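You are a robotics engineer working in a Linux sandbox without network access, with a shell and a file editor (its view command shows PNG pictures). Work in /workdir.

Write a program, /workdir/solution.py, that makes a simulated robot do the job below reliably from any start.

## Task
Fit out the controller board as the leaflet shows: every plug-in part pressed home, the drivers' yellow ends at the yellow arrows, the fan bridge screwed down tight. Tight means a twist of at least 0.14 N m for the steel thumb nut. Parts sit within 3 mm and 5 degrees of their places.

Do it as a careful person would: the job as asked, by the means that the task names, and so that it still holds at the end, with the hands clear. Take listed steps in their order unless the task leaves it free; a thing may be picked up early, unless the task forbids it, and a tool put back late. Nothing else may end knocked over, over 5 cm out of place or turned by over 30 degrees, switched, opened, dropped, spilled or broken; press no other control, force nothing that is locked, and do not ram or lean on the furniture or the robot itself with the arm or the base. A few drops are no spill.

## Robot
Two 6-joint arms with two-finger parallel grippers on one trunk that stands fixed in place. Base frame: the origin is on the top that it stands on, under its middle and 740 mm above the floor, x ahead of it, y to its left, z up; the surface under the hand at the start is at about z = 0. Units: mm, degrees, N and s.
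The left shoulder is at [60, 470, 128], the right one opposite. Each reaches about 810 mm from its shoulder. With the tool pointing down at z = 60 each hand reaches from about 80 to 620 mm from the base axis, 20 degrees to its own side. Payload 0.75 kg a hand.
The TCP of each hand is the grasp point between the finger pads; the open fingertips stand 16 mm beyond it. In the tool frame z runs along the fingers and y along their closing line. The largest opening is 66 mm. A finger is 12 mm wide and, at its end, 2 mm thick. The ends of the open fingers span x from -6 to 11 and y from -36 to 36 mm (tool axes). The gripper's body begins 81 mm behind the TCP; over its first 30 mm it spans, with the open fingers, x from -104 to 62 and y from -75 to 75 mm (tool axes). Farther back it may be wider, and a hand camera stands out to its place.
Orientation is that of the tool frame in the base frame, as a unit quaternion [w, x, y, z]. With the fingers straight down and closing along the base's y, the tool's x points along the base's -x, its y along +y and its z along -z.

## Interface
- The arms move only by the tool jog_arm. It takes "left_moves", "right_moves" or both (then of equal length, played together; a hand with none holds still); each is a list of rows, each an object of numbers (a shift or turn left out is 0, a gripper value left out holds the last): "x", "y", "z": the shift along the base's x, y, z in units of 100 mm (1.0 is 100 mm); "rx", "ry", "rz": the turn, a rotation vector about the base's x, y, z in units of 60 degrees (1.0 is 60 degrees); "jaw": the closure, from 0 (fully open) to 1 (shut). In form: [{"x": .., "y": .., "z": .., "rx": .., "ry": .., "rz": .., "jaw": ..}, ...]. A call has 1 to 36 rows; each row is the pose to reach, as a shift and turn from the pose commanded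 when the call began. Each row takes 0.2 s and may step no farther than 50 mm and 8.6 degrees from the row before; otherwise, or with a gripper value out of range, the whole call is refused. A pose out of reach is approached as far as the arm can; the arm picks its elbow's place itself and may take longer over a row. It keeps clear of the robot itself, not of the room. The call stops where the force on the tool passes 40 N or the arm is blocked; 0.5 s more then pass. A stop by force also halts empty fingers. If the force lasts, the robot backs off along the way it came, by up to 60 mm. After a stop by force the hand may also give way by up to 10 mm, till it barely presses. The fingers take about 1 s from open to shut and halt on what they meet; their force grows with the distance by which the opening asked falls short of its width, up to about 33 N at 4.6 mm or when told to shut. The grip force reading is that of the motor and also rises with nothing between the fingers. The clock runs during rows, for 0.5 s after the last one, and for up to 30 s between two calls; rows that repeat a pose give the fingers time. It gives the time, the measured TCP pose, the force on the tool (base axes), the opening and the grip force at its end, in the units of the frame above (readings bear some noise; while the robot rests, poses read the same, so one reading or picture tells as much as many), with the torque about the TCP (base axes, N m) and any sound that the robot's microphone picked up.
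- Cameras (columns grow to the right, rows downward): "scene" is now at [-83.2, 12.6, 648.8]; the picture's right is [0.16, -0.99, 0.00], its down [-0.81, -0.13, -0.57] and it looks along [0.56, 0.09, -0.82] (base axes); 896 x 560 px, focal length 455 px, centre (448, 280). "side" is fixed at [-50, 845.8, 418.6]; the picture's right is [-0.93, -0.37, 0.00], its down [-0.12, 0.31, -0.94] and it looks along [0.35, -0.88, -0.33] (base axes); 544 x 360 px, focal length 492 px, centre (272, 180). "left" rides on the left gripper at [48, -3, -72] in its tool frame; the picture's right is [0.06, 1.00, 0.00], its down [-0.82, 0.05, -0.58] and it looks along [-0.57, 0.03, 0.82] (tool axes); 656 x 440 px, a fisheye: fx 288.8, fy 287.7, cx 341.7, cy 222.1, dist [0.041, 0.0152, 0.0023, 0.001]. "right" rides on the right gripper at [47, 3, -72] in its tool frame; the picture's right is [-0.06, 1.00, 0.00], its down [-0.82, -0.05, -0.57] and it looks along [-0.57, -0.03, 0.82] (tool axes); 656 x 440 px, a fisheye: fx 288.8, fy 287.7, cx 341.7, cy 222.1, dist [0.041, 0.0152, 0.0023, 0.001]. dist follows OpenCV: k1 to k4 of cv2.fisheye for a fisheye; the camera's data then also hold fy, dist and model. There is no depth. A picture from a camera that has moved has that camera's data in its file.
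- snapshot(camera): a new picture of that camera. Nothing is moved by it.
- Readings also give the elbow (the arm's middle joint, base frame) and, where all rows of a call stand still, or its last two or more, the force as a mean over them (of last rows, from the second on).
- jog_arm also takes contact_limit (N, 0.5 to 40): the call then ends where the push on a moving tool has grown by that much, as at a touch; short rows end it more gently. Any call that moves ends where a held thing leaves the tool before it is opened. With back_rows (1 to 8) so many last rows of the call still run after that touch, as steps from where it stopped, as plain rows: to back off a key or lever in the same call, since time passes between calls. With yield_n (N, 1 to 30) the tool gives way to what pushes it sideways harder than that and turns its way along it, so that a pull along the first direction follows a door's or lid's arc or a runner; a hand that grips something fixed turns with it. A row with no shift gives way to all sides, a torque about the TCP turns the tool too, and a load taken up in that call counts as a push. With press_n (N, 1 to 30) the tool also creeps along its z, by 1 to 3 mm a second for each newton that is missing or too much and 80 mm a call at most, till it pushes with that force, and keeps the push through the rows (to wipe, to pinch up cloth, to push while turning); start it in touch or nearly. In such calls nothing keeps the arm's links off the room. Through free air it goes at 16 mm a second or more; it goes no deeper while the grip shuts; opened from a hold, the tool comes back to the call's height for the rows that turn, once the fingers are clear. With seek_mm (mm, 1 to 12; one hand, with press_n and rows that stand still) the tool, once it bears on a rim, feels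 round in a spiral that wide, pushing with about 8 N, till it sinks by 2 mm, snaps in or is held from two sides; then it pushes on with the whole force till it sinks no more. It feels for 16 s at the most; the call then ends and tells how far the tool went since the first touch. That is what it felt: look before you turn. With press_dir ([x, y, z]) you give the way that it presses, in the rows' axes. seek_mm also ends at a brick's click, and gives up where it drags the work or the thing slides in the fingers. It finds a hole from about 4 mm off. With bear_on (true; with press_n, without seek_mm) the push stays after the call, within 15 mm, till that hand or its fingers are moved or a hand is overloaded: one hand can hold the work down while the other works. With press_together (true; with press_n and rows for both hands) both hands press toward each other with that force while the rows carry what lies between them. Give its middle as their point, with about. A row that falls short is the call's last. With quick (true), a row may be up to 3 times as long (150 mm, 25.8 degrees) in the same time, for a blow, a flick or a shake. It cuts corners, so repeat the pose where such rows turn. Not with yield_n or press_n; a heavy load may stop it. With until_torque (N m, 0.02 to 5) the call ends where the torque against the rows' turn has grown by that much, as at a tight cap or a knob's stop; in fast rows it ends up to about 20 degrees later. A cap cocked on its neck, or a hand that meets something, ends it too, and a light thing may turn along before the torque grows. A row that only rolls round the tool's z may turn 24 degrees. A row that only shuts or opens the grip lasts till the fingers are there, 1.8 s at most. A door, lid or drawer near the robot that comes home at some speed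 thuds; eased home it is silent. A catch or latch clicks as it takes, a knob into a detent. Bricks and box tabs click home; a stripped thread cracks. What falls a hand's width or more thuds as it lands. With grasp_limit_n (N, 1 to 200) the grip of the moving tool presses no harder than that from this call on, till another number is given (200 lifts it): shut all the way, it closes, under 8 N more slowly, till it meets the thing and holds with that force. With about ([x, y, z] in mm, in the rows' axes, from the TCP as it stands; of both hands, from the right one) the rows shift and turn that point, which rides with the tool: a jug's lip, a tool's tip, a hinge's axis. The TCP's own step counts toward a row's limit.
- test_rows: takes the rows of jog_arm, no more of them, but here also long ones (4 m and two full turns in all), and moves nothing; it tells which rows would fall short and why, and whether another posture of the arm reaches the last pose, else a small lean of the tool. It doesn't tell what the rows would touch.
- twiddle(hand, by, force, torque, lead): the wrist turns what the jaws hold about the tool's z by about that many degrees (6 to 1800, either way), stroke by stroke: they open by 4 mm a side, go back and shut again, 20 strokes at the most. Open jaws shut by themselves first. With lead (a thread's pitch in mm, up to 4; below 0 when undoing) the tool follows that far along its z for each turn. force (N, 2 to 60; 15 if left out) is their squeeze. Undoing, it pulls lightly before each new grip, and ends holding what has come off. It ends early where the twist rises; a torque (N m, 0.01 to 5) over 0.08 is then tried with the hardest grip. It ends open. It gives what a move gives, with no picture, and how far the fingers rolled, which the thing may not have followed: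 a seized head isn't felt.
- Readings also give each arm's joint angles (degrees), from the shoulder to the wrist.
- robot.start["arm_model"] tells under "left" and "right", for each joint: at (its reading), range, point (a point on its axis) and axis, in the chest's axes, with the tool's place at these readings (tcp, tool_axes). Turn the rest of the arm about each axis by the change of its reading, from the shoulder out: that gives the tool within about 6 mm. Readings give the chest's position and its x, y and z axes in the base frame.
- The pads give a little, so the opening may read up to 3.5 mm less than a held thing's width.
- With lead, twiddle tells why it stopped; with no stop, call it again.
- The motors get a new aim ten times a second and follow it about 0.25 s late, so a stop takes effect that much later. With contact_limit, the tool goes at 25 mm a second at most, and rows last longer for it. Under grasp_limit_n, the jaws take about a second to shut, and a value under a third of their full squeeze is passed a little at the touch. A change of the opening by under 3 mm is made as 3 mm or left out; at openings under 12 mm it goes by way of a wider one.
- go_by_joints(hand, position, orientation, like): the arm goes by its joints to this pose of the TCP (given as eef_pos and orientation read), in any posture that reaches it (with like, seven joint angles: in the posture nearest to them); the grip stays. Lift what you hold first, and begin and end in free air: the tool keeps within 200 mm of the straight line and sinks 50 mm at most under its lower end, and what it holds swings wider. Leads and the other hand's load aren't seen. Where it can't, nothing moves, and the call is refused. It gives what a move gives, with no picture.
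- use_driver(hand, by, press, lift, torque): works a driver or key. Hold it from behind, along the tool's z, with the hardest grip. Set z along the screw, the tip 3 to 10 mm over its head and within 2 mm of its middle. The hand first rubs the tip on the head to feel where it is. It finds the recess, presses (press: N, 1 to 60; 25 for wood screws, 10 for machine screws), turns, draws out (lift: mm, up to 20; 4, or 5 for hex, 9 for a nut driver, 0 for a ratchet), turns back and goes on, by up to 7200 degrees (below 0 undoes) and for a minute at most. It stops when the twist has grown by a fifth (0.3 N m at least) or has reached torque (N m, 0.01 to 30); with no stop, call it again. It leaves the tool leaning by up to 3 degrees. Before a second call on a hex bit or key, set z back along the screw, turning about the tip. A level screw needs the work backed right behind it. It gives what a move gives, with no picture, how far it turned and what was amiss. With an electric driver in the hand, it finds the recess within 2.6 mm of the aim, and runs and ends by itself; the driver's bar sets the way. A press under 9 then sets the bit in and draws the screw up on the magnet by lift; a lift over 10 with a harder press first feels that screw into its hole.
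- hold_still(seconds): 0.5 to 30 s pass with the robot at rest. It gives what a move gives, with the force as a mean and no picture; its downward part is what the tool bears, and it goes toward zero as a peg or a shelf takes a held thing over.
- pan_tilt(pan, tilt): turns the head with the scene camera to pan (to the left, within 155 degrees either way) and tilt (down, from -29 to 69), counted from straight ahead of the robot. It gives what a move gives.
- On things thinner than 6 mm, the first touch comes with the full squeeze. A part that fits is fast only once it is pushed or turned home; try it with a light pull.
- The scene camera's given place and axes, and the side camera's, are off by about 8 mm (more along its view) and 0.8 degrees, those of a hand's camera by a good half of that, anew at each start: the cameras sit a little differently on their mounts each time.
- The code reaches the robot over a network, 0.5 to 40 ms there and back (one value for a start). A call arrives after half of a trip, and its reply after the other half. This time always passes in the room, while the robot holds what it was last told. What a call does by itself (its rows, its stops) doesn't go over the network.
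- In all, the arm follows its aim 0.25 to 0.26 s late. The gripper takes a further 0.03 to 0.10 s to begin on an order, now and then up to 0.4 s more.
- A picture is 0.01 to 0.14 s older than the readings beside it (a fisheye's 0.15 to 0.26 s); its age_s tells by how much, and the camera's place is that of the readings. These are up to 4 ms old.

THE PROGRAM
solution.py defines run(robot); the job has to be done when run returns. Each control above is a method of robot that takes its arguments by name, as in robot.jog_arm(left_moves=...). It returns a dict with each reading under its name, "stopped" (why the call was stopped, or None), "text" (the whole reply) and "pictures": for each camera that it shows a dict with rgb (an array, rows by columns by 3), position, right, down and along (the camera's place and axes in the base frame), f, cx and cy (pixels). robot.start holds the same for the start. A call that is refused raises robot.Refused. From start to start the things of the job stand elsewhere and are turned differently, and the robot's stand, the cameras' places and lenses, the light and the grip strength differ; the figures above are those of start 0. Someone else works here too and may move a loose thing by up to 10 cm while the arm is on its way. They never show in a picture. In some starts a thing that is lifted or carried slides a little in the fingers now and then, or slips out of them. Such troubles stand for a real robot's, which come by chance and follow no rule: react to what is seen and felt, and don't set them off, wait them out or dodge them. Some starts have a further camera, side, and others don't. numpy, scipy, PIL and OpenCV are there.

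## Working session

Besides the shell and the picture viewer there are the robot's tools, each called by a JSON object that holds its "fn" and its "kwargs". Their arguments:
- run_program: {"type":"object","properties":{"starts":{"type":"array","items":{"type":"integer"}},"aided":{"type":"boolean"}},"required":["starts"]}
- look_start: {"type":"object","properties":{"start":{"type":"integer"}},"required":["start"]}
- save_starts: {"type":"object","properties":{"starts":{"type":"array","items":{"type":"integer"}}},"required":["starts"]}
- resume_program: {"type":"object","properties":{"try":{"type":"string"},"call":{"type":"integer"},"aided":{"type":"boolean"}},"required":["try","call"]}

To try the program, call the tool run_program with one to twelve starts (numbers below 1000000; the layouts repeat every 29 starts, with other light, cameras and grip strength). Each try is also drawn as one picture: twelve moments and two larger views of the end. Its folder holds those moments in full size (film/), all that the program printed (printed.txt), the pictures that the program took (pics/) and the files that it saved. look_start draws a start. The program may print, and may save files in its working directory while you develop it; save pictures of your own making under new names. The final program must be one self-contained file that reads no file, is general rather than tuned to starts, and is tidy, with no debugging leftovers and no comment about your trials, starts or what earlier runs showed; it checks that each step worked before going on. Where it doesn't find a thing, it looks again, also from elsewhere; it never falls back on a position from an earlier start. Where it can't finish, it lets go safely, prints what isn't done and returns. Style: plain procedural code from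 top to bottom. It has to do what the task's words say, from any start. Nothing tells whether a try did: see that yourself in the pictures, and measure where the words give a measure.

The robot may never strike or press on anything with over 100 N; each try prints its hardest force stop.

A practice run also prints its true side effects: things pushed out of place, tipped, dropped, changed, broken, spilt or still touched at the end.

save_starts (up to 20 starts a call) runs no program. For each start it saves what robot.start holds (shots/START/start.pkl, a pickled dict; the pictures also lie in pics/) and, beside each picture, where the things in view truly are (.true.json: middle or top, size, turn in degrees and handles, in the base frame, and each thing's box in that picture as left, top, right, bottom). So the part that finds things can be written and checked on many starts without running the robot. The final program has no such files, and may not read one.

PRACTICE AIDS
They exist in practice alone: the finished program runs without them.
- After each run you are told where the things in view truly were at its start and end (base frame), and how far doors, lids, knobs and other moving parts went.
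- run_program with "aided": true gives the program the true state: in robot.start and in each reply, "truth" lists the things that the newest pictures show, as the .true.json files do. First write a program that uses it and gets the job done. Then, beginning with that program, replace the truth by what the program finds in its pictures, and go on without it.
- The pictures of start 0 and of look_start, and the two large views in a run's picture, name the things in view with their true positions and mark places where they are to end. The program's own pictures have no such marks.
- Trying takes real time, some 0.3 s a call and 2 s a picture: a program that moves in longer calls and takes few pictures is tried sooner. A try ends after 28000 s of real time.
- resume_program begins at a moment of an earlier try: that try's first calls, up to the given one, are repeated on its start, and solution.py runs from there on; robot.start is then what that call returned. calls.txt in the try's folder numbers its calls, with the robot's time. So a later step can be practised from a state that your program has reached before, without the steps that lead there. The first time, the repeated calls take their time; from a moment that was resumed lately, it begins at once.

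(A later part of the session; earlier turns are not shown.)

```bash
cd /workdir; cat src/k_find.py src/k_survey.py src/l_plan.py
```

```text
# ---------------------------------------------------------------- finding the large things

CELL = 2.0
GROUND = np.stack(np.meshgrid(np.arange(-40, 640, CELL), np.arange(-200, 620, CELL), indexing="ij"), -1)
ON_THE_MAT = np.diag(np.array([8, 8, 0.3, 0.002, 0.002, 0.1]) ** -2)
FREE = np.diag(np.array([8, 8, 5, 0.08, 0.08, 0.1]) ** -2)


def ground_at(height):
    return np.dstack([GROUND, np.full(GROUND.shape[:2], height)])


def open_pixels(view):
    """Which pixels of a view show something other than its rim and the fingers."""
    mask = view.valid.copy()
    for finger in view.fingers:
        for solid in finger.shape.solids:
            points = np.concatenate([np.linspace(a, b, 8) for a, b, *_ in solid_faces(solid)[1]])
            cv2.fillConvexPoly(mask, cv2.convexHull(pixels_of(view, carry(finger.pose, points)).astype(np.int32)), 0)
    return cv2.erode(mask, np.ones((7, 7)))


def ground_evidence(views, paint, height):
    """For each cell of the ground, how strongly the views speak for this paint at this height."""
    points, total, weights = ground_at(height), 0, 0.05
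    for view in views:
        pixels = pixels_of(view, points)
        cells = colour_cells(sample(view.smooth, pixels))
        weight = sample(open_pixels(view), pixels) * (view.pose[2, 3] / norm(points - view.pose[:3, 3], axis=2)) ** 3
        total = total + weight * paint_evidence(cells, (PAINT_TABLE[0, cells] + PAINT_TABLE[-1, cells]) / 2, PAINT_NAMES.index(paint))
        weights = weights + weight
    return (total / weights).astype(np.float32)


def footprint(solids, place, size, corner):
    mask = np.zeros(size, np.float32)
    for solid in solids:
        corners = (carry(place, solid.lower)[:, :2] - corner) / CELL
        cv2.fillConvexPoly(mask, np.rint(16 * corners[:, ::-1]).astype(np.int32), 1, shift=4)
    return mask


def best_place(evidence, solids, taken=(), yaws=range(-90, 90, 3)):
    """The level pose at which a footprint covers most evidence and has least round it, apart from what is taken."""
    half = int(max(norm(solid.lower, axis=1).max() for solid in solids) / CELL) + 6
    for thing in taken:
        evidence = evidence * (1 - cv2.dilate(footprint(thing.shape.firm, thing.pose, evidence.shape, GROUND[0, 0]), np.ones((3, 3))))
    padded = cv2.copyMakeBorder(evidence, half, half, half, half, cv2.BORDER_CONSTANT)
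    best = -np.inf, None
    for yaw in yaws:
        inside = footprint(solids, pose(turn_about(Z, yaw)), (2 * half + 1,) * 2, -half * CELL)
        scores = cv2.matchTemplate(padded, 2 * inside - cv2.dilate(inside, np.ones((9, 9))), cv2.TM_CCORR)
        if scores.max() > best[0]:
            best = scores.max(), pose(turn_about(Z, yaw), (*GROUND.reshape(-1, 2)[scores.argmax()], 0))
    return best[1]


def best_fit(things, views, known, prior):
    """Of some guesses at a large thing, the one whose edges fit the views best."""
    for thing in things:
        near = sorted(views, key=lambda view: -view_worth(view, thing.pose[:3, 3]))[:5]
        thing.met = refine(thing, near, known, (6, 4, 3, 2, 1.5, 1.2), prior)
    return max(things, key=lambda thing: thing.met)


def view_worth(view, point):
    """How well a view shows a point: its scale there, less where the rim or the fingers are near."""
    if not hasattr(view, "opening"):
        view.opening = blur(open_pixels(view), 8)
    offset = point - view.pose[:3, 3]
    return sample(view.opening, pixels_of(view, point[None]))[0] ** 4 * 200 * (-offset[2]) ** 0.5 / norm(offset) ** 1.5


def place_of_board(views):
    return best_place(ground_evidence(views, "pcb", PCB_TOP), SHAPES["board"].firm[1:2])


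def find_bridge(views, known):
    place = best_place(ground_evidence(views, "teal", 13), SHAPES["bridge"].firm[:1], [t for t in known if t.kind != "rest"])
    lies = ((12, X, 0), (1, X, 0), (7, X, 4), (7, X, -4), (7, Y, 14), (7, Y, -14))
    guesses = [make_thing("bridge", place @ pose(turn_about(axis, tilt), (0, 0, height))) for height, axis, tilt in lies]
    return best_fit([best_fit(guesses, views, known, FREE)], views, known, FREE)


def find_fixtures(job, views):
    """The leaflet, the tray, the holders, the bridge and its rest, as far as the views show them."""
    white = ground_evidence(views, "holder", 5)
    behind = carry(inverse(job.board.pose), ground_at(0))
    strip = best_place(ground_evidence(views, "paper", 3) * (behind[..., 0] > 150) * (behind[..., 1] < 240),
                       [block(0, 0, 14, 420, (0, 1), "paper")], yaws=range(-15, 16))
    found = [make_thing("leaflet", strip @ shift(-9, 0, 0))]
    before = carry(inverse(strip), ground_at(0))[..., 0] < -8
    white *= before & (behind[..., 1] > -320) & (behind[..., 1] < 260)
    wood = ground_evidence(views, "wood", 0) * before * (behind[..., 0] > -200)
    edge = np.cumsum(np.clip(wood, -1, 1).sum(0)).argmax()
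    found.append(make_thing("bench", shift(job.board.pose[0, 3], GROUND[0, edge, 1] + CELL / 2, 0)))
    place = best_place(ground_evidence(views, "tray", 10), SHAPES["tray"].firm[:1])
    found.append(best_fit([make_thing("tray", place)], views, [], ON_THE_MAT))
    for _ in range(2):
        place = best_place(white, SHAPES["plug holder"].firm[:1], [job.board, *found])
        guesses = [make_thing(kind, place @ pose(turn_about(Z, turn))) for kind in ("driver holder", "plug holder") for turn in (0, 180)]
        found.append(best_fit(guesses, views, [job.board], ON_THE_MAT))
    found.append(find_bridge(views, [job.board, *found]))
    rest = best_fit([make_thing("rest", best_place(white, SHAPES["rest"].firm, [job.board, *found]))], views, found, ON_THE_MAT)
    if rest.met < 0.35:
        rest.pose = pose(frame(Z, found[-1].pose[:3, 0]), found[-1].pose[:3, 3] * [1, 1, 0])
    return [*found, rest]


# ---------------------------------------------------------------- finding the small parts

TELLING_PAINTS = {"driver": ("navy", "purple", "yellow", "gold"), "red fuse": ("red",), "blue fuse": ("blue",), "relay": ("grey",),
                  "memory stick": ("cream",), "green plug": ("green",), "orange plug": ("orange",), "black plug": ("black",),
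                  "nut": ("steel",)}
DULL_KINDS = ("blue fuse", "black plug", "nut", "memory stick")
HEIGHTS, LEAST_TRUST = (4, 10, 16, 23, 32), 0.025


def expectation(view, known):
    """For every other pixel of a view: its colour's cell, how likely known things make that, and their range."""
    rows, columns = view.valid.shape
    rays = pixel_rays(view.lens, np.stack(np.meshgrid(np.arange(0, columns, 2), np.arange(0, rows, 2)), -1)) @ view.pose[:3, :3].T
    hits = trace(known, view.pose[:3, 3], rays.reshape(-1, 3))
    cells = colour_cells(view.smooth[::2, ::2])
    odds = background_odds(cells, hits.paints.reshape(cells.shape), 0.9)
    return cells, odds, (hits.ranges.reshape(cells.shape) * open_pixels(view)[::2, ::2]).astype(np.float32)


def part_evidence(views, known, kinds):
    """For each kind, height and cell of the ground: how strongly the views speak for such a part there."""
    points = np.array([ground_at(height) for height in HEIGHTS], np.float32)
    totals, weights = dict.fromkeys(kinds, 0), 0.25
    for view in views:
        cells, odds, ranges = expectation(view, known)
        pixels = np.array([pixels_of(view, level) / 2 for level in points], np.float32)
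        reach = norm(points - view.pose[:3, 3].astype(np.float32), axis=-1)
        weight = (sample(ranges, pixels) > reach - 8) * (float(view.pose[2, 3]) / reach) ** 2 * (200 / reach)
        weights = weights + weight
        for kind in kinds:
            evidence = np.max([paint_evidence(cells, odds, PAINT_NAMES.index(paint)) for paint in TELLING_PAINTS[kind]], 0)
            totals[kind] = totals[kind] + weight * sample(np.maximum(evidence, -0.7).astype(np.float32), pixels)
    return {kind: np.array([blur(level, 1.8) for level in total / weights]) for kind, total in totals.items()}


def peaks(evidence, allowed, count):
    """The places of the highest peaks that stand alone, with their heights."""
    best = np.maximum(evidence.max(0), 0).astype(np.float32)
    best = (best - cv2.morphologyEx(best, cv2.MORPH_OPEN, np.ones((17, 17))) - blur(best, 8)) * allowed
    i, k = np.nonzero((best == cv2.dilate(best, np.ones((11, 11)))) & (best > 0))
    order = np.argsort(-best[i, k])[:count]
    return [(best[a, b], np.r_[GROUND[a, b], HEIGHTS[evidence[:, a, b].argmax()]]) for a, b in zip(i[order], k[order])]


def work_area(job):
    """How readily a part is taken to lie on each cell of the ground; less so on the board, whose print misleads."""
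    places = carry(inverse(job.board.pose), ground_at(0))
    allowed = (places[..., 1] < 252) & (places[..., 0] > -270) & ((places[..., 0] < 175) | (places[..., 1] < 222))
    for thing in job.things:
        places = carry(inverse(thing.pose), ground_at(0))
        if thing.kind == "leaflet":
            allowed &= places[..., 0] < -5
        if thing.kind == "bench":
            allowed &= places[..., 1] > -30
    robot = footprint(job.surroundings[0].shape.firm, np.eye(4), allowed.shape, GROUND[0, 0])
    board = footprint(job.board.shape.firm[1:2], job.board.pose, allowed.shape, GROUND[0, 0])
    return allowed * (1 - cv2.dilate(robot, np.ones((11, 11)))) * (1 - 0.6 * board)


def best_views(views, point, count):
    """Some views that show a point well and from different sides."""
    worths, sides, chosen = np.array([view_worth(view, point) for view in views]), unit([view.pose[:3, 3] - point for view in views]), []
    for _ in range(count):
        index = worths.argmax()
        if worths[index] > 0.03:
            chosen.append(views[index])
            worths = worths * np.minimum(1, norm(sides - sides[index], axis=1) / 0.6)
    return chosen


def centre_of(thing):
    return carry(thing.pose, thing.shape.middle)


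def overlaps(thing, others):
    """Whether a thing takes up room that another one has."""
    points = carry(thing.pose, 0.6 * thing.shape.edges.points[::3] + 0.4 * thing.shape.middle)
    return any(np.mean(clearance(other.shape.bulk, carry(inverse(other.pose), points)) < -0.5) > 0.2 for other in others)


def find_parts(job, views, wanted):
    """The parts that the views show beyond the known things, of each kind up to as many as wanted names."""
    known, allowed, found = [job.board, *job.things], work_area(job), []
    for kinds in ([kind for kind in TELLING_PAINTS if kind not in DULL_KINDS], DULL_KINDS):
        kinds = [kind for kind in kinds if kind in wanted]
        evidence, guesses = part_evidence(views, known + found, kinds), []
        for kind in kinds:
            spots = peaks(evidence[kind], allowed, wanted.count(kind) + 3)
            for height, spot in spots:
                if height > 0.25 * spots[0][0] and len(best_views(views, spot, 4)) > 1:
                    guesses.append(fit_part(kind, spot, best_views(views, spot, 4), known + found))
        for holder in [thing for thing in job.things if thing.kind == "plug holder" and "memory stick" in kinds]:
            stick = make_thing("memory stick", holder.pose @ shift(*STICK_POCKET))
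            guesses.append(fit_part(stick.kind, centre_of(stick), best_views(views, centre_of(stick), 4), known + found, [stick.pose]))
        for thing in sorted(guesses, key=lambda thing: -thing.trust):
            if thing.trust > LEAST_TRUST and [t.kind for t in found].count(thing.kind) < wanted.count(thing.kind) \
                    and not overlaps(thing, [t for t in known + found if t.kind in PART_SOLIDS]):
                found.append(thing)
        job.guesses = getattr(job, "guesses", []) + guesses  # dev
    return found


# ---------------------------------------------------------------- surveying the work place

# Where each hand looks in the survey, from the board's middle, and toward which heading.
SURVEY = {"left": [(0, 0, 0), (140, 170, 50), (20, 190, 100), (-130, 130, 60), (-30, 120, -130), (-150, -20, -170),
                   (-40, -120, -100), (110, -70, -50), (150, 60, 10), (10, 20, -90)],
          "right": [(0, -150, 90), (-140, -170, 160), (-30, -130, 170), (130, -180, 50), (120, -210, -10), (-100, -200, -60),
                    (10, -190, 10)]}


def glance(job):
    """The board's place as the head's camera shows it. The arms are lifted aside first."""
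    for arm in job.arms.values():
        follow(job, arm, [arm.home])
    take_reply(job, job.robot.pan_tilt(pan=22, tilt=58))
    take_reply(job, job.robot.hold_still(seconds=0.5))
    picture = job.robot.snapshot(camera="scene")["pictures"]["scene"]
    return place_of_board([make_view(picture, read_camera(picture))])


def survey(job, arm, place, turn):
    """Views of the mat from high above, each turned by so many degrees from its usual heading."""
    maps = relief([*job.surroundings, obstacle([box((-300, 230), (-320, 400), (0, 70), "mat")], place),
                   obstacle(leaflet_solids(), place @ shift(185, 0, 0))])
    views = [look_at(job, arm, maps, carry(place, (x, y, 0)), 230, heading + turn) for x, y, heading in SURVEY[arm.hand]]
    go_home(job, arm, maps)
    return [view for view in views if view and view.marks_met[0] > 0.6 * view.marks_met[1]]


def first_survey(job):
    """Calibrates both arms and finds the board. Returns the views."""
    place, views = glance(job), []
    job.surroundings = surroundings(job, place)
    for arm in job.arms.values():
        own = survey(job, arm, place, 0)
        find_fingers(arm, own[-5:])
        views += own
        job.board = best_fit([make_thing("board", place_of_board(views))], views, [], ON_THE_MAT)
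    job.surroundings = surroundings(job, job.board.pose)
    return views


def take_stock(job, views):
    """Makes the list of things anew: the fitted parts, and the fixtures and loose parts that the views show."""
    job.things = job.fitted + find_fixtures(job, views)
    wanted = [kind for kind, _ in job.tasks]
    for thing in job.fitted:
        wanted.remove(thing.kind)
    job.things += find_parts(job, views, wanted)
    log(job, "stock", [(thing.kind, round(getattr(thing, "trust", 0), 2), check(job, thing)) for thing in job.things if thing.kind in PART_SOLIDS])  # dev


# ---------------------------------------------------------------- planning how a part gets to its place

HALF_TURN = pose(turn_about(Z, 180))
STANDOFF = 50


def opening_for(widths, spare):
    return np.maximum(widths + spare, 12.5)


def slants(tools):
    return np.degrees(np.arccos(np.clip(-tools[..., 2, 2], -1, 1)))


def reach_room(arm, tools):
    """The least room of the joints at these poses, a little back from them and a little over them."""
    stations = np.array([tools, tools @ shift(0, 0, -STANDOFF), shift(0, 0, 30) @ tools])
    return joint_room(arm, joints_to(arm, stations, UPRIGHT_WRIST)).min(0)


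def finger_room(maps, tools, gaps):
    """The margin that the fingers keep from things at these poses and on their way in."""
    points = finger_points(gaps)
    return np.minimum(side_room(maps, carry_each(tools, points)), side_room(maps, carry_each(tools @ shift(0, 0, -9), points[:, ::3])))


def usable_grips(arm, maps, places, grips, steepest):
    """The grips that a hand can take or leave among the things, with how far it may open there and what each is worth."""
    tools = places @ grips.tools
    grips = Record(**{**vars(grips), "at": tools, "room": reach_room(arm, tools)})
    grips = select(grips, (slants(tools) < steepest) & (grips.room > 2))
    grips = select(grips, in_batches(lambda tools: headroom(maps[2], carry_each(tools, BODY_SKIN)), 200, grips.at) > 4)
    rooms = [in_batches(functools.partial(finger_room, maps), 100, grips.at, opening_for(grips.widths, spare) if spare else grips.widths)
             for spare in (0, 3.4, 6, 9)]
    rooms = np.minimum.accumulate(rooms)[1:]
    margins = np.minimum(rooms, np.array([[1.4], [2.7], [4.2]])) + np.array([[0], [0.01], [0.02]])
    grips.margins = margins.max(0)
    grips.openings = opening_for(grips.widths, np.array([3.4, 6, 9])[margins.argmax(0)])
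    grips.worths = grips.holds + 0.3 * np.sqrt(np.abs(grips.margins) / 3) * np.where(grips.margins > 0, 1, -2) \
        - 0.003 * slants(grips.at) - 0.3 * np.maximum(0, 1 - grips.room / 12)
    for tool in arm.failures:
        grips.worths -= 0.25 * (norm(grips.at[:, :3, 3] - tool[:3, 3], axis=1) < 7) * (np.sum(grips.at[:, :3, :3] * tool[:3, :3], (1, 2)) > 2.8)
    return select(grips, np.argsort(-grips.worths)[:np.sum(grips.margins > -1)])


def fitting_grips(job, maps, kind, goals):
    """The grips with which the left hand can bring a part home, each with the pose that the part then has."""
    grips = turning_grips() if kind == "nut" else grips_of(kind)
    grips = select(grips, (slants(grips.tools) < 31) & (grips.holds > 0.55))
    goals = goals[::4] if kind == "nut" else goals
    grips = Record(**{name: np.concatenate([column] * len(goals)) for name, column in vars(grips).items()},
                   goals=np.repeat(goals, len(grips.tools), 0))
    grips = usable_grips(job.arms["left"], maps, grips.goals, grips, 32)
    tips = carry_each(grips.tools, TIP[None])[:, 0]
    across = np.abs(grips.tools[:, 1 if kind in ("driver", "bridge") else 0, 1]) < 0.5
    grips.worths += - 0.012 * slants(grips.tools) - 0.1 * np.maximum(0, 3 - tips[:, 2])
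    if kind == "nut":
        grips.worths += 0.003 * np.minimum(grips.room, 60)
    else:
        grips.worths -= 0.2 * across + 0.03 * norm(tips[:, :2] - (kind == "driver") * np.array([2, 0]), axis=1)
    return select(grips, np.argsort(-grips.worths)[:np.sum(grips.margins > 0)])


def direct_plan(job, maps, thing, finals):
    """The best grip with which the left hand takes a part as it lies and brings it home, or None."""
    finals = Record(**vars(finals), index=np.arange(len(finals.worths)))
    picks = usable_grips(job.arms["left"], maps, thing.pose, finals, 55)
    if len(picks.worths):
        totals = picks.worths + finals.worths[picks.index]
        best = totals.argmax()
        return Record(worth=totals[best], arm=job.arms["left"], pick=select(picks, best), aside=False)


@functools.cache
def meeting_poses():
    turns = Rotation.random(2500, np.random.default_rng(5)).as_matrix()
    places = [(x, y, z) for x, y in ((210, -10), (280, -10)) for z in (115, 150, 190)]
    return np.array([pose(turn, place) for place in places for turn in turns])


def meeting_places(job, maps, giver, taker):
    """The best poses of a part at which the right hand, with one grip, can pass it to the left one, with another."""
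    places, costs = meeting_poses(), meeting_poses()[:, 2, 3] * 0.003
    for arm, grip in ((job.arms["right"], giver), (job.arms["left"], taker)):
        tools = places @ grip
        keep = (tools[:, 2, 2] < 0.3) & (tools[:, 1, 2] * np.sign(arm.shoulder[1]) < 0.3)
        places, costs, tools = places[keep], costs[keep], tools[keep]
        room = reach_room(arm, tools)
        costs = costs + 0.03 * np.maximum(0, 30 - room) + 0.3 * (tools @ arm.mount)[:, 2, 2]
        places, costs = places[room > 8], costs[room > 8]
    clear = np.min([in_batches(lambda tools: hand_headroom(maps, tools, 30), 300, places @ grip @ shift(0, 0, back))
                    for grip in (giver, taker) for back in (0, -STANDOFF)], 0)
    return places[np.argsort(costs + 9 * (clear < 15))[:min(4, np.sum(clear >= 15))]]


def takers_for(giver, width, finals):
    """The final grips that leave room for the fingers of another grip, each worth less the nearer it comes to them."""
    finals = select(finals, finals.tools[:, :3, 2] @ giver[:3, 2] < 0.3)
    if len(finals.worths):
        apart = np.minimum(*(hands_apart(giver, width, finals.tools, gaps) for gaps in (finals.widths, opening_for(finals.widths, 6))))
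        finals.worths = finals.worths - 0.2 * np.maximum(0, 3.5 - apart)
        finals = select(finals, apart > 0.8)
    if len(finals.worths):
        apart = bodies_apart(giver, finals.tools)
        finals.worths = finals.worths - 0.015 * np.maximum(0, 32 - apart)
        finals = select(finals, np.argsort(-finals.worths + 9 * (apart < 16))[:np.sum(apart >= 16)])
    return finals


def distinct(grips, count):
    return select(grips, np.sort(np.unique(grips.tools.round(1), axis=0, return_index=True)[1])[:count])


def handover_plan(job, maps, thing, finals):
    """The best grip for the right hand to take a part with, so that the left one can take it over; or None."""
    picks = usable_grips(job.arms["right"], maps, thing.pose, grips_of(thing.kind), 50)
    finals, pairs = distinct(finals, 160), []
    for index in range(min(len(picks.worths), 500)):
        pick, leading = select(picks, index), max((pair[0] for pair in pairs), default=-9)
        takers = takers_for(pick.tools, pick.widths, select(finals, pick.worths + finals.worths > leading - 0.03))
        if len(takers.worths):
            pairs.append((pick.worths + takers.worths[0], pick, takers.tools[0]))
    for worth, pick, taker in sorted(pairs, key=lambda pair: -pair[0])[:12]:
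        if len(meeting_places(job, maps, pick.tools, taker)):
            return Record(worth=worth - 0.35, arm=job.arms["right"], pick=pick, aside=False)


def moving_plan(job, maps, thing):
    """The best grip of either hand for carrying a part to a free spot, or None."""
    plans = []
    for arm in job.arms.values():
        picks = usable_grips(arm, maps, thing.pose, grips_of(thing.kind), 55)
        if len(picks.worths):
            plans.append(Record(worth=picks.worths[0], arm=arm, pick=select(picks, 0), aside=True))
    return max(plans, key=lambda plan: plan.worth, default=None)


def resting_places(job, arm, maps):
    """Poses in which the part in a hand can be laid on a free spot that both hands reach, the best first."""
    held, spots = arm.held, np.array([(x, y, 0) for x in range(100, 380, 12) for y in range(-80, 130, 12)], float)
    taken = (maps[0] > 0.5).astype(np.uint8)
    room = cv2.distanceTransform(1 - taken, cv2.DIST_L2, 5)[tuple((spots[:, :2] - MAP_CORNER).astype(int).T)]
    far = np.max([norm(spots - one.shoulder * [1, 1, 0], axis=1) for one in job.arms.values()], 0)
    costs = 0.04 * np.maximum(0, 42 - room) + 0.012 * np.maximum(0, far - 510) + 0.02 * np.maximum(0, 150 - norm(spots, axis=1))
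    order = np.argsort(costs + 9 * (room < held.shape.radius + 4))[:12]
    flats = FLAT_TURNS if held.kind in ("driver", "nut") else FLAT_TURNS[4:5] if held.kind == "bridge" else FLAT_TURNS[:4]
    turns = np.array([turn_about(Z, yaw) @ flat for flat in flats for yaw in range(0, 360, 30)])
    lifts = -lowest_points(held.kind, turns, np.zeros((len(turns), 3)))
    places = np.array([pose(turn, spot + lift * Z - turn @ held.shape.middle) for spot in spots[order] for turn, lift in zip(turns, lifts)])
    tools = places @ inverse(held.in_hand)
    sunk = np.maximum(0, 0.5 - carry_each(tools, finger_points(held.width + 8, 50))[..., 2].min(1))
    costs = np.repeat(costs[order], len(turns)) + 0.004 * slants(tools) + 0.3 * sunk + 0.02 * np.maximum(0, 20 - reach_room(arm, tools)) \
        + 0.1 * np.tile(lifts, len(order)) / held.shape.radius - 0.6 * (places[:, 2, 2] > 0.9)
    places[:, 2, 3] += sunk
    tools[:, 2, 3] += sunk
    fit = (reach_room(arm, tools) > 2) & (sunk < 5) & (headroom(maps[2], carry_each(tools, BODY_SKIN)) > 6)
    fit &= headroom(maps[2], carry_each(tools, finger_points(held.width + 10)[::3])) > -0.5
    return places[fit][np.argsort(costs[fit])[:5]]
```

```bash
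cd /workdir; cat src/m_act.py src/o_run.py
```

```text
# ---------------------------------------------------------------- looking closely, taking up and laying down

def known_but(job, thing=None):
    return [job.board] + [other for other in job.things if other is not thing]


def forget(job, thing):
    job.things = [other for other in job.things if other is not thing]


def close_views(job, point, turns=(-100, 0, 100), reach=135, slope=22, arm=None):
    """Views of a point from several sides, by the nearer hand."""
    arm, maps, views = arm or job.arms["left" if point[1] > 45 else "right"], room_maps(job), []
    outward = np.degrees(np.arctan2(point[1] - arm.shoulder[1], point[0] - arm.shoulder[0]))
    for turn in turns:
        for further in (0, 40, 95):
            view = look_at(job, arm, maps, point, reach + further, outward + turn, slope)
            if view:
                views.append(view)
                break
    return views


def inspect(job, thing):
    """Measures a thing's pose in close views. Returns it, or None if it is not there."""
    centre, known = centre_of(thing), known_but(job, thing)
    views = close_views(job, centre, reach=190 if thing.kind == "bridge" else 135)
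    forget(job, thing)
    if len(views) < 2:
        return None
    if thing.kind == "bridge":
        found = best_fit([make_thing("bridge", thing.pose), find_bridge(views, known)], views, known, FREE)
        found.trust = found.met - 0.3
    else:
        patches = [make_patch(view, centre, known) for view in views]
        found = judged(thing.kind, [thing.pose, *likely_poses(thing.kind, patches, centre)], views, known, patches)
    log(job, "inspect", thing.kind, "trust %.2f met %.2f" % (found.trust, found.met), check(job, found), shots=(views, found, known))  # dev
    if found.trust < 0.05:
        return None
    job.things.append(found)
    return found


def in_tool_axes(tool, diagonal):
    axes = np.kron(np.eye(2), tool[:3, :3])
    return axes @ np.diag(diagonal) @ axes.T


def still_holds(arm):
    return arm.gap > 1.5


def sight_held(job, arm):
    """Measures how the part in a hand lies between its fingers. Returns whether it is there."""
    held = arm.held
    if not held.width - 4 < arm.gap < held.width + 1.5 or arm.gap < 1:
        log(job, "gap wrong", arm.gap, held.width)  # dev
        return False
    view, known = look(job, arm), known_but(job) + fingers_at(tool_at(other_arm(job, arm)), other_arm(job, arm).gap)
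    guess, anchor = view.tool @ held.in_hand, view.tool @ held.gripped
    prior = in_tool_axes(view.tool, np.array([2, 0.3, 1.5, 0.02, 0.25, 0.02]) ** -2)
    if held.kind == "bridge":
        found = make_thing("bridge", guess)
        found.met = refine(found, [view], known, (10, 7, 5, 3, 2, 1.5, 1.2), prior, anchor)
    else:
        patches = [make_patch(view, carry(guess, held.shape.middle), known)]
        guesses = [guess, *nearby_poses(held.kind, patches, guess, in_tool_axes(view.tool, [1, 0, 1, 0, 1, 0]))]
        found = judged(held.kind, guesses, [view], known, patches, prior=prior, anchor=anchor)
    held.in_hand = inverse(view.tool) @ found.pose
    log(job, "held", arm.hand, "met %.2f gap %.1f" % (found.met, arm.gap), "moved", deg(step_between(held.gripped, held.in_hand)), "fix", deg(arm.fix.step), shots=([view], found, known))  # dev
    return found.met > 0.2


def hover(job, arm, maps, tool, way):
    """Travels to a pose that lies off tool along way, as near as is clear of things."""
    for back in (STANDOFF * 0.6, STANDOFF, STANDOFF * 1.5, STANDOFF * 2):
        start = shift(*(back * way)) @ tool
        joints = joints_to(arm, start, UPRIGHT_WRIST)
        if joint_room(arm, joints) > 0 and hand_headroom(maps, start, arm.gap, carried_points(arm)) > 6 and travel(job, arm, maps, joints):
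            return True
    log(job, "no way to hover", arm.hand)  # dev
    return False


def withdraw(job, arm, way):
    """Moves the tool straight along way till it is clear of things."""
    tool, maps = tool_at(arm), room_maps(job)
    ends = [shift(*(back * way)) @ tool for back in (30, 45, 60, 80)]
    ends = [end for end in ends if joint_room(arm, joints_to(arm, end, arm.joints)) > -12]
    clear = [end for end in ends if hand_headroom(maps, end, arm.gap, carried_points(arm)) > 5]
    if ends:
        glide(job, arm, (clear + ends[-1:])[0], 8, holds=0)


def reach_for(job, arm, thing, grip, known, spread):
    """Closes in on a thing from a little way off, following it in the hand's pictures, and grips it. Returns whether it holds."""
    prior, anchor = np.diag(np.repeat(spread, 3) ** -2.0), thing.pose
    for back in (11, 0):
        view = look(job, arm)
        thing.met = refine(thing, [view], known, prior=prior, anchor=anchor)
        log(job, "reach", arm.hand, back, "met %.2f" % thing.met, deg(step_between(anchor, thing.pose)), "fix", deg(arm.fix.step), shots=([view], thing, known))  # dev
        if thing.met < 0.2:
            return False
        tool = thing.pose @ grip.tools @ shift(0, 0, -back)
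        if back:
            glide(job, arm, tool, 8, jaw=1 - grip.openings / FULL_GAP)
            settle(job, arm, tool, 0.6, 2)
        elif creep(job, arm, tool, 10):
            settle(job, arm, tool, 0.6, 2)
    log(job, "at grip", tool[:3, :3].T @ tip_miss(arm, tool), "gap", arm.gap, "F", job.reply[arm.hand + "_contact_force"])  # dev
    if norm(tip_miss(arm, tool)) > 3:
        return False
    set_jaws(job, arm, 0)
    gripped = inverse(tool_at(arm)) @ thing.pose
    gripped[:3, :3] = grip.tools[:3, :3].T
    gripped[1, 3] = inverse(grip.tools)[1, 3]
    log(job, "shut", arm.gap, "of", grip.widths)  # dev
    if not grip.widths - 4 < arm.gap < grip.widths + 1.5 or arm.gap < 1:
        set_jaws(job, arm, grip.openings)
        return False
    arm.held = Record(kind=thing.kind, shape=thing.shape, width=grip.widths, in_hand=gripped, gripped=gripped)
    return True


def take_up(job, arm, thing, grip):
    """Lifts a thing with this grip. Returns whether the hand has it."""
    tool = thing.pose @ grip.tools
    if not hover(job, arm, room_maps(job), tool, -tool[:3, 2]):
        return False
    if not reach_for(job, arm, thing, grip, known_but(job, thing), (0.6, 0.015)):
        leave(job, arm)
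        return False
    forget(job, thing)
    withdraw(job, arm, Z)
    return True


def leave(job, arm):
    """Draws the empty hand back and opens it."""
    arm.held = None
    withdraw(job, arm, -tool_at(arm)[:3, 2])
    set_jaws(job, arm, FULL_GAP)


def let_go(job, arm, spare=8):
    """Opens the hand. What it held is noted where it is left."""
    thing = make_thing(arm.held.kind, tool_at(arm) @ arm.held.in_hand)
    set_jaws(job, arm, opening_for(arm.held.width, spare))
    job.things.append(thing)
    leave(job, arm)
    return thing


def lay_down(job, arm):
    """Lays what a hand holds on a free spot of the mat."""
    maps = room_maps(job)
    for place in resting_places(job, arm, maps):
        if hover(job, arm, maps, place @ inverse(arm.held.in_hand), Z):
            tool = place @ inverse(arm.held.in_hand)
            glide(job, arm, shift(0, 0, 6) @ tool, 8)
            glide(job, arm, tool, 2)
            log(job, "lay down", place[:3, 3], "up", place[2, :3], "slant %.0f" % slants(tool), tip_miss(arm, tool))  # dev
            job.free_spots.append(centre_of(let_go(job, arm)))
            return
    log(job, "nowhere to lay down")  # dev


def put_away(job, arm):
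    """Lays down what a hand holds. If that has slipped out, the things have to be looked for again."""
    if not sight_held(job, arm) and not still_holds(arm):
        job.stale = True
        leave(job, arm)
    else:
        lay_down(job, arm)


def hand_over(job, finals):
    """Passes the part in the right hand to the left one. Returns whether the left one has it."""
    left, right, maps = job.arms["left"], job.arms["right"], room_maps(job)
    if np.abs(left.joints - left.home).max() > 5 and tool_at(left)[1, 3] < 250:
        go_home(job, left, maps)
    for _ in range(2):
        giver = inverse(right.held.in_hand)
        takers = takers_for(giver, right.held.width, distinct(finals, 300))
        options = ((select(takers, index), place) for index in range(min(len(takers.worths), 8))
                   for place in meeting_places(job, maps, giver, takers.tools[index]))
        grip = next((grip for grip, place in options if travel(job, right, maps, joints_to(right, place @ giver, UPRIGHT_WRIST))), None)
        log(job, "takers", len(takers.worths), grip is not None)  # dev
        if grip is None or not sight_held(job, right):
            return False
        if norm(step_between(giver, inverse(right.held.in_hand)) * np.repeat([1, 10], 3)) < 1.2:
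            break
    grip.openings = opening_for(grip.widths, 6)
    part = make_thing(right.held.kind, tool_at(right) @ right.held.in_hand)
    log(job, "meeting", part.pose[:3, 3], "q", right.joints.round(), "slants", slants(tool_at(right)).round(), slants(part.pose @ grip.tools).round(), "worth %.2f hold %.2f" % (grip.worths, grip.holds))  # dev
    set_jaws(job, left, 30)
    stations = [joints_to(left, part.pose @ grip.tools @ shift(0, 0, -back), UPRIGHT_WRIST) for back in (STANDOFF, 80, 120)]
    if not any(joint_room(left, joints) > 0 and travel(job, left, maps, joints) for joints in stations):
        log(job, "taker has no way")  # dev
        return False
    if not reach_for(job, left, part, grip, known_but(job) + fingers_at(tool_at(right), right.gap), (1.5, 0.012)):
        leave(job, left)
        return False
    set_jaws(job, right, opening_for(right.held.width, 8))
    right.held = None
    glide(job, right, tool_at(right) @ shift(0, 0, -STANDOFF), 8, holds=0)
    go_home(job, right, maps)
    set_jaws(job, right, FULL_GAP)
    return True


# ---------------------------------------------------------------- the job

def task_list(board):
    """The leaflet's steps in order: each part's kind and the poses that it may end in."""
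    tasks = [("driver", [board @ shift(x, y, SOCKET_TOP)]) for x, y in DRIVER_SOCKETS]
    for kind in ("blue fuse", "red fuse", "relay", "memory stick", "green plug", "orange plug", "black plug"):
        goal = board @ shift(*SOCKETS[kind], SOCKET_TOP)
        tasks.append((kind, [goal] if kind == "memory stick" else [goal, goal @ HALF_TURN]))
    bridge = board @ shift(POSTS[0][0], 0, POST_TOP)
    tasks.append(("bridge", [bridge, bridge @ HALF_TURN]))
    return tasks + [("nut", [board @ pose(turn_about(Z, turn), (x, y, SEAT_HEIGHT)) for turn in range(0, 360, 30)]) for x, y in POSTS]


def loose(job, kind):
    """The parts of a kind that are not fitted yet: first those that stand upright and have given no trouble."""
    things = [thing for thing in job.things if thing.kind == kind and not any(thing is other for other in job.fitted)]
    return sorted(things, key=lambda thing: 3 * sum(norm(centre_of(thing) - spot) < 12 for spot in job.troubles)
                  - thing.pose[2, 2] - getattr(thing, "trust", 1))


def look_again(job):
    job.surveys += 1
    turn = 25 * job.surveys % 90 - 40
    take_stock(job, [view for arm in job.arms.values() for view in survey(job, arm, job.board.pose, turn)])
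    job.stale = False


def best_plan(job, thing, goals):
    """How to take a part: straight to its place, by way of the right hand, or first to a free spot. None if there is no way."""
    maps = room_maps(job, thing)
    finals = fitting_grips(job, maps, thing.kind, goals)
    plan = direct_plan(job, maps, thing, finals)
    if (plan is None or plan.worth < 2) and thing.kind != "bridge":
        plan = max(filter(None, [plan, handover_plan(job, maps, thing, finals)]), key=lambda plan: plan.worth, default=None)
    if plan is None or (plan.worth < 1.1 and not any(norm(centre_of(thing) - spot) < 12 for spot in job.free_spots)):
        plan = moving_plan(job, maps, thing) or plan
    return plan


def fetch(job, kind, goals):
    """One step toward having a part of this kind in the left hand, held so that it can be put home."""
    right = job.arms["right"]
    if right.held:
        if not hand_over(job, fitting_grips(job, room_maps(job), kind, goals)):
            log(job, "handover failed")  # dev
            put_away(job, right)
        return
    if job.stale or not loose(job, kind):
        look_again(job)
        return
    thing = inspect(job, loose(job, kind)[0])
    if thing is None:
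        job.stale = True
        return
    plan = best_plan(job, thing, goals)
    if plan is None:
        log(job, "no plan")  # dev
        checkpoint(job, "no plan", thing=thing)  # dev
        job.troubles.append(centre_of(thing))
        return
    log(job, "plan", plan.arm.hand, "aside" * plan.aside, "worth %.2f hold %.2f margin %.1f slant %.0f width %.1f" % (plan.worth, plan.pick.holds, plan.pick.margins, slants(plan.pick.at), plan.pick.widths), "up", thing.pose[2, :3])  # dev
    if not take_up(job, plan.arm, thing, plan.pick):
        log(job, "take failed")  # dev
        job.troubles.append(centre_of(thing))
        plan.arm.failures.append(plan.pick.at)
    elif plan.aside or not sight_held(job, plan.arm):
        put_away(job, plan.arm)


def is_home(job, thing, goals, force):
    """Presses a part home or turns it tight, as its kind needs, and makes sure of it."""
    if thing.kind == "nut":
        return thing if tighten(job, goals[0]) else None
    if thing.kind != "bridge":
        press_home(job, thing, goals[0], force)
    thing = inspect(job, thing)
    if thing is None:
        job.stale = True
        return None
    aside, up, turn = misfit(thing, goals)
    log(job, "SEAT", thing.kind, "aside %.1f up %.1f turn %.1f" % (aside, up, turn), check(job, thing, True))  # dev
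    return thing if aside < 2 and up < 1.3 and turn < 4.5 else None


def do_task(job, kind, goals):
    """Works on one step of the leaflet till it is done. Returns whether it is."""
    left, presses = job.arms["left"], 0
    for _ in range(14):
        placed = [thing for thing in loose(job, kind) if np.all(np.less(misfit(thing, goals), (3, 8, 15)))]
        if left.held:
            presses = 0
            if not put_in_place(job, goals):
                log(job, "put failed")  # dev
                put_away(job, left)
        elif placed and presses < 2:
            thing = is_home(job, placed[0], goals, 30 + 3 * presses)
            presses += 1
            if thing:
                job.fitted.append(thing)
                return True
        else:
            fetch(job, kind, goals)
    for arm in job.arms.values():
        if arm.held:
            put_away(job, arm)
    return False


def begin(robot):
    job = Record(robot=robot, arms={hand: make_arm(robot.start, hand) for hand in ("left", "right")}, reply=robot.start,
                 grid=None, board=None, things=[], fitted=[], troubles=[], free_spots=[], surveys=0, stale=False)
    views = first_survey(job)
    job.tasks = task_list(job.board.pose)
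    take_stock(job, views)
    return job
```

```bash
cd /workdir; cat src/n_fit.py
```

```text
# ---------------------------------------------------------------- putting parts home

JOINT_STIFFNESS = np.array([65, 400, 340, 15, 55, 15])
SEAT_HEIGHT = POST_TOP + 6
THREAD_PITCH, STROKE, TIGHT_TWIST = 0.8, 275, 0.22


def push(job, arm, tool, force, rows=8):
    """Takes the tool to a pose, aiming each joint on by what it takes to press straight down with this force there."""
    first, goal = arm.joints, joints_to(arm, tool, arm.joints)
    at, points, axes = chain(arm, goal)
    torques = np.cross(axes, carry(at, TIP) - points) @ (-force * Z) / 1000
    sides = np.sign(torques) * (np.abs(torques) > 0.2)
    aim = goal + arm.leads[:, 0] + sides * arm.leads[:, 1] + np.degrees(torques / JOINT_STIFFNESS)
    start = first + arm.leads[:, 0]
    return play(job, arm, [chain(arm, start + (aim - start) * min(1, k / rows))[0] for k in range(1, rows + 4)])


def ease_off(job, arm):
    play(job, arm, [resting_command(arm)])


def handiest(job, tools, gap):
    """The index of the tool pose that the left hand has most room for, among things and in its joints."""
    arm = job.arms["left"]
    return np.argmax(np.minimum(reach_room(arm, tools), 40) + 3 * side_room(room_maps(job), carry_each(tools, finger_points(gap))))


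def line_up(job, arm, goal, heights):
    """Brings the held part down to each height over its goal in turn, checking it in the hand's picture."""
    for height in heights:
        if not sight_held(job, arm):
            return False
        tool = shift(0, 0, height) @ goal @ inverse(arm.held.in_hand)
        if distance(tool, tool_at(arm)) > 3:
            glide(job, arm, tool, 8)
        settle(job, arm, tool, 0.35 if height == heights[-1] else 1, 4)
        log(job, "lined", height, tip_miss(arm, tool), "%.1f deg" % angle_between(tool_at(arm), tool))  # dev
    return True


def part_miss(arm, goal):
    return (tool_at(arm) @ arm.held.in_hand)[:3, 3] - goal[:3, 3]


def lower(job, arm, goal, height):
    """Lowers the held part toward a height over its goal; the arm gives way if it lands sooner. Returns the height reached."""
    glide(job, arm, shift(0, 0, height) @ goal @ inverse(arm.held.in_hand), 1.2)
    log(job, "lowered to", height, part_miss(arm, goal), "F", job.reply["left_contact_force"], sounds(job))  # dev
    return part_miss(arm, goal)[2]


def feel_for_hole(job, arm, width):
    reply = play(job, arm, [arm.command] * 10, press_n=10, seek_mm=width, press_dir=[0, 0, -1])
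    log(job, "seek", txt(reply)[-2:])  # dev


def plug_in(job, arm, goal):
    """Sets the held part into its socket. Returns whether it is in."""
    pins = -arm.held.shape.corners[:, 2].min()
    for _ in range(2):
        if not line_up(job, arm, goal, (pins + 4, pins + 1.5)):
            return False
        checkpoint(job, "lined " + arm.held.kind, goal=goal)  # dev
        if lower(job, arm, goal, pins - 4) > pins - 2:
            feel_for_hole(job, arm, 3)
            log(job, "sought", part_miss(arm, goal))  # dev
        if part_miss(arm, goal)[2] < pins - 1.5 and norm(part_miss(arm, goal)[:2]) < 2.5:
            for force in (10, 20):
                push(job, arm, shift(0, 0, -part_miss(arm, goal)[2]) @ tool_at(arm), force)
                log(job, "push", force, part_miss(arm, goal), "F", job.reply["left_contact_force"], "gap", arm.gap, sounds(job))  # dev
            ease_off(job, arm)
            if part_miss(arm, goal)[2] < pins - 2.5:
                return True
        glide(job, arm, shift(0, 0, pins + 5) @ goal @ inverse(arm.held.in_hand), 3)
    return False


def set_on_studs(job, arm, goal):
    """Lowers the held bridge over its studs. Returns whether it lies on the posts."""
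    studs = STUD_TOP - POST_TOP
    for _ in range(3):
        if not line_up(job, arm, goal, (studs + 5, studs + 2, studs + 1.5)):
            return False
        checkpoint(job, "lined bridge", goal=goal)  # dev
        if lower(job, arm, goal, studs - 3) > studs - 1.5:
            feel_for_hole(job, arm, 2)
            log(job, "sought", part_miss(arm, goal))  # dev
        sight_held(job, arm)
        if part_miss(arm, goal)[2] < studs - 1.5 and lower(job, arm, goal, studs - 8) < studs - 6 and lower(job, arm, goal, -1) < 2:
            return True
        glide(job, arm, shift(0, 0, studs + 5) @ goal @ inverse(arm.held.in_hand), 3)
    return False


def set_on_stud(job, arm, goal):
    """Slides the held nut over its stud down to the thread. Returns whether it is there."""
    stud = STUD_TOP - SEAT_HEIGHT
    for _ in range(3):
        if not line_up(job, arm, goal, (stud + 4, stud + 1.5)):
            return False
        checkpoint(job, "lined nut", goal=goal)  # dev
        if lower(job, arm, goal, stud - 4) > stud - 2:
            feel_for_hole(job, arm, 3)
            log(job, "sought", part_miss(arm, goal))  # dev
        if part_miss(arm, goal)[2] < stud - 2 and lower(job, arm, goal, 3.5) < stud - 4.5:
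            return True
        glide(job, arm, shift(0, 0, stud + 5) @ goal @ inverse(arm.held.in_hand), 3)
    return False


def spin(job, arm, axis):
    """One stroke that turns the tool clockwise about an upright axis, bearing down a little. It ends where the twist rises."""
    first, path = tool_at(arm), [arm.joints]
    for angle in np.linspace(0, STROKE, 35)[1:]:
        screw = pose(turn_about(-Z, angle), -Z * (THREAD_PITCH * angle / 360 + min(1, angle / 45)))
        path.append(joints_to(arm, shift(*axis) @ screw @ shift(*-axis) @ first, path[-1]))
    return drive(job, arm, path[1:], holds=0, until_torque=0.1)


def tighten(job, seat):
    """Turns the nut on a stud down, stroke by stroke, and then tight. Returns whether it took the full twist down there."""
    arm, turned, seated, tight = job.arms["left"], 0, False, False
    tool = pose(frame(-Z, X), seat[:3, 3] + (6.5 + TIP[2]) * Z)
    tool = tool @ pose(turn_about(Z, joints_to(arm, tool, UPRIGHT_WRIST)[5] - STROKE / 2))
    set_jaws(job, arm, 29)
    if not hover(job, arm, room_maps(job), tool, Z):
        return False
    for height in (16, 0):
        look(job, arm)
        glide(job, arm, shift(0, 0, height) @ tool, 6)
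    look(job, arm)
    for _ in range(16):
        settle(job, arm, tool, 0.5, 3)
        set_jaws(job, arm, 0)
        if not 15 < arm.gap < 21:
            break
        if seated:
            reply = take_reply(job, job.robot.twiddle(hand="left", by=60, force=30, lead=THREAD_PITCH, torque=TIGHT_TWIST))
            swing(job, arm, arm.joints, rest=False)
            seated, tight = False, "torque" in (reply["stopped"] or "")
            log(job, "twiddle", reply["stopped"], tip_miss(arm, tool), check(job, make_thing("nut", seat), True))  # dev
        else:
            first = arm.joints[5]
            seated = bool(spin(job, arm, seat[:3, 3])["stopped"])
            turned += first - arm.joints[5]
            log(job, "stroke %.0f" % turned, seated, carry(tool_at(arm), Z * TIP[2]) - seat[:3, 3], "gap", arm.gap, "q", arm.joints.round())  # dev
        if tight:
            break
        set_jaws(job, arm, 28)
        swing(job, arm, joints_to(arm, tool, arm.joints))
    set_jaws(job, arm, 29)
    leave(job, arm)
    return tight


def put_in_place(job, goals):
    """Brings the part in the left hand to its place and leaves it there. Returns whether it did."""
    arm = job.arms["left"]
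    goal = goals[handiest(job, np.array(goals) @ inverse(arm.held.in_hand), arm.held.width + 4)]
    fit = {"bridge": set_on_studs, "nut": set_on_stud}.get(arm.held.kind, plug_in)
    tool = goal @ inverse(arm.held.in_hand)
    if not hover(job, arm, room_maps(job), shift(0, 0, 12) @ tool, Z) or not fit(job, arm, goal):
        arm.failures.append(tool)
        return False
    thing = let_go(job, arm, 5)
    thing.pose = goal
    log(job, "left", check(job, thing, True))  # dev
    return True


def press_home(job, thing, goal, force):
    """Presses on the top of a part that stands in its socket, with the fingertips shut."""
    arm = job.arms["left"]
    top = carry(thing.pose, (0, 0, GRIP_BLOCKS[thing.kind][0][2][1]))
    turns = [turn_about(Z, angle) @ frame(-Z, tool_at(arm)[:3, 0]) for angle in (0, 45, -45, 90, -90, 135, -135, 180)]
    tools = np.array([pose(turn, top - turn @ TIP) for turn in turns])
    tool = tools[handiest(job, shift(0, 0, 4) @ tools, 0)]
    set_jaws(job, arm, 0)
    if hover(job, arm, room_maps(job), tool, Z):
        look(job, arm)
        glide(job, arm, shift(0, 0, 5) @ tool, 8)
        settle(job, arm, shift(0, 0, 5) @ tool, 0.6, 2)
        tool = shift(0, 0, goal[2, 3] - thing.pose[2, 3]) @ tool
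        for newtons in (5, force):
            push(job, arm, tool, newtons)
            log(job, "press", newtons, tip_miss(arm, tool), "F", job.reply["left_contact_force"], sounds(job))  # dev
        ease_off(job, arm)
        log(job, "eased", tip_miss(arm, tool), "F", job.reply["left_contact_force"])  # dev
    leave(job, arm)


def misfit(thing, goals):
    """How far a thing is from the nearest of its goals: sideways and upward in mm, and in degrees."""
    goal = min(goals, key=lambda goal: angle_between(goal, thing.pose))
    offset = carry(thing.pose, (0, 0, 3)) - carry(goal, (0, 0, 3))
    tilt = np.degrees(np.arccos(min(1, thing.pose[:3, 2] @ goal[:3, 2])))
    return norm(offset[:2]), offset[2], tilt if thing.kind == "nut" else angle_between(goal, thing.pose)
```

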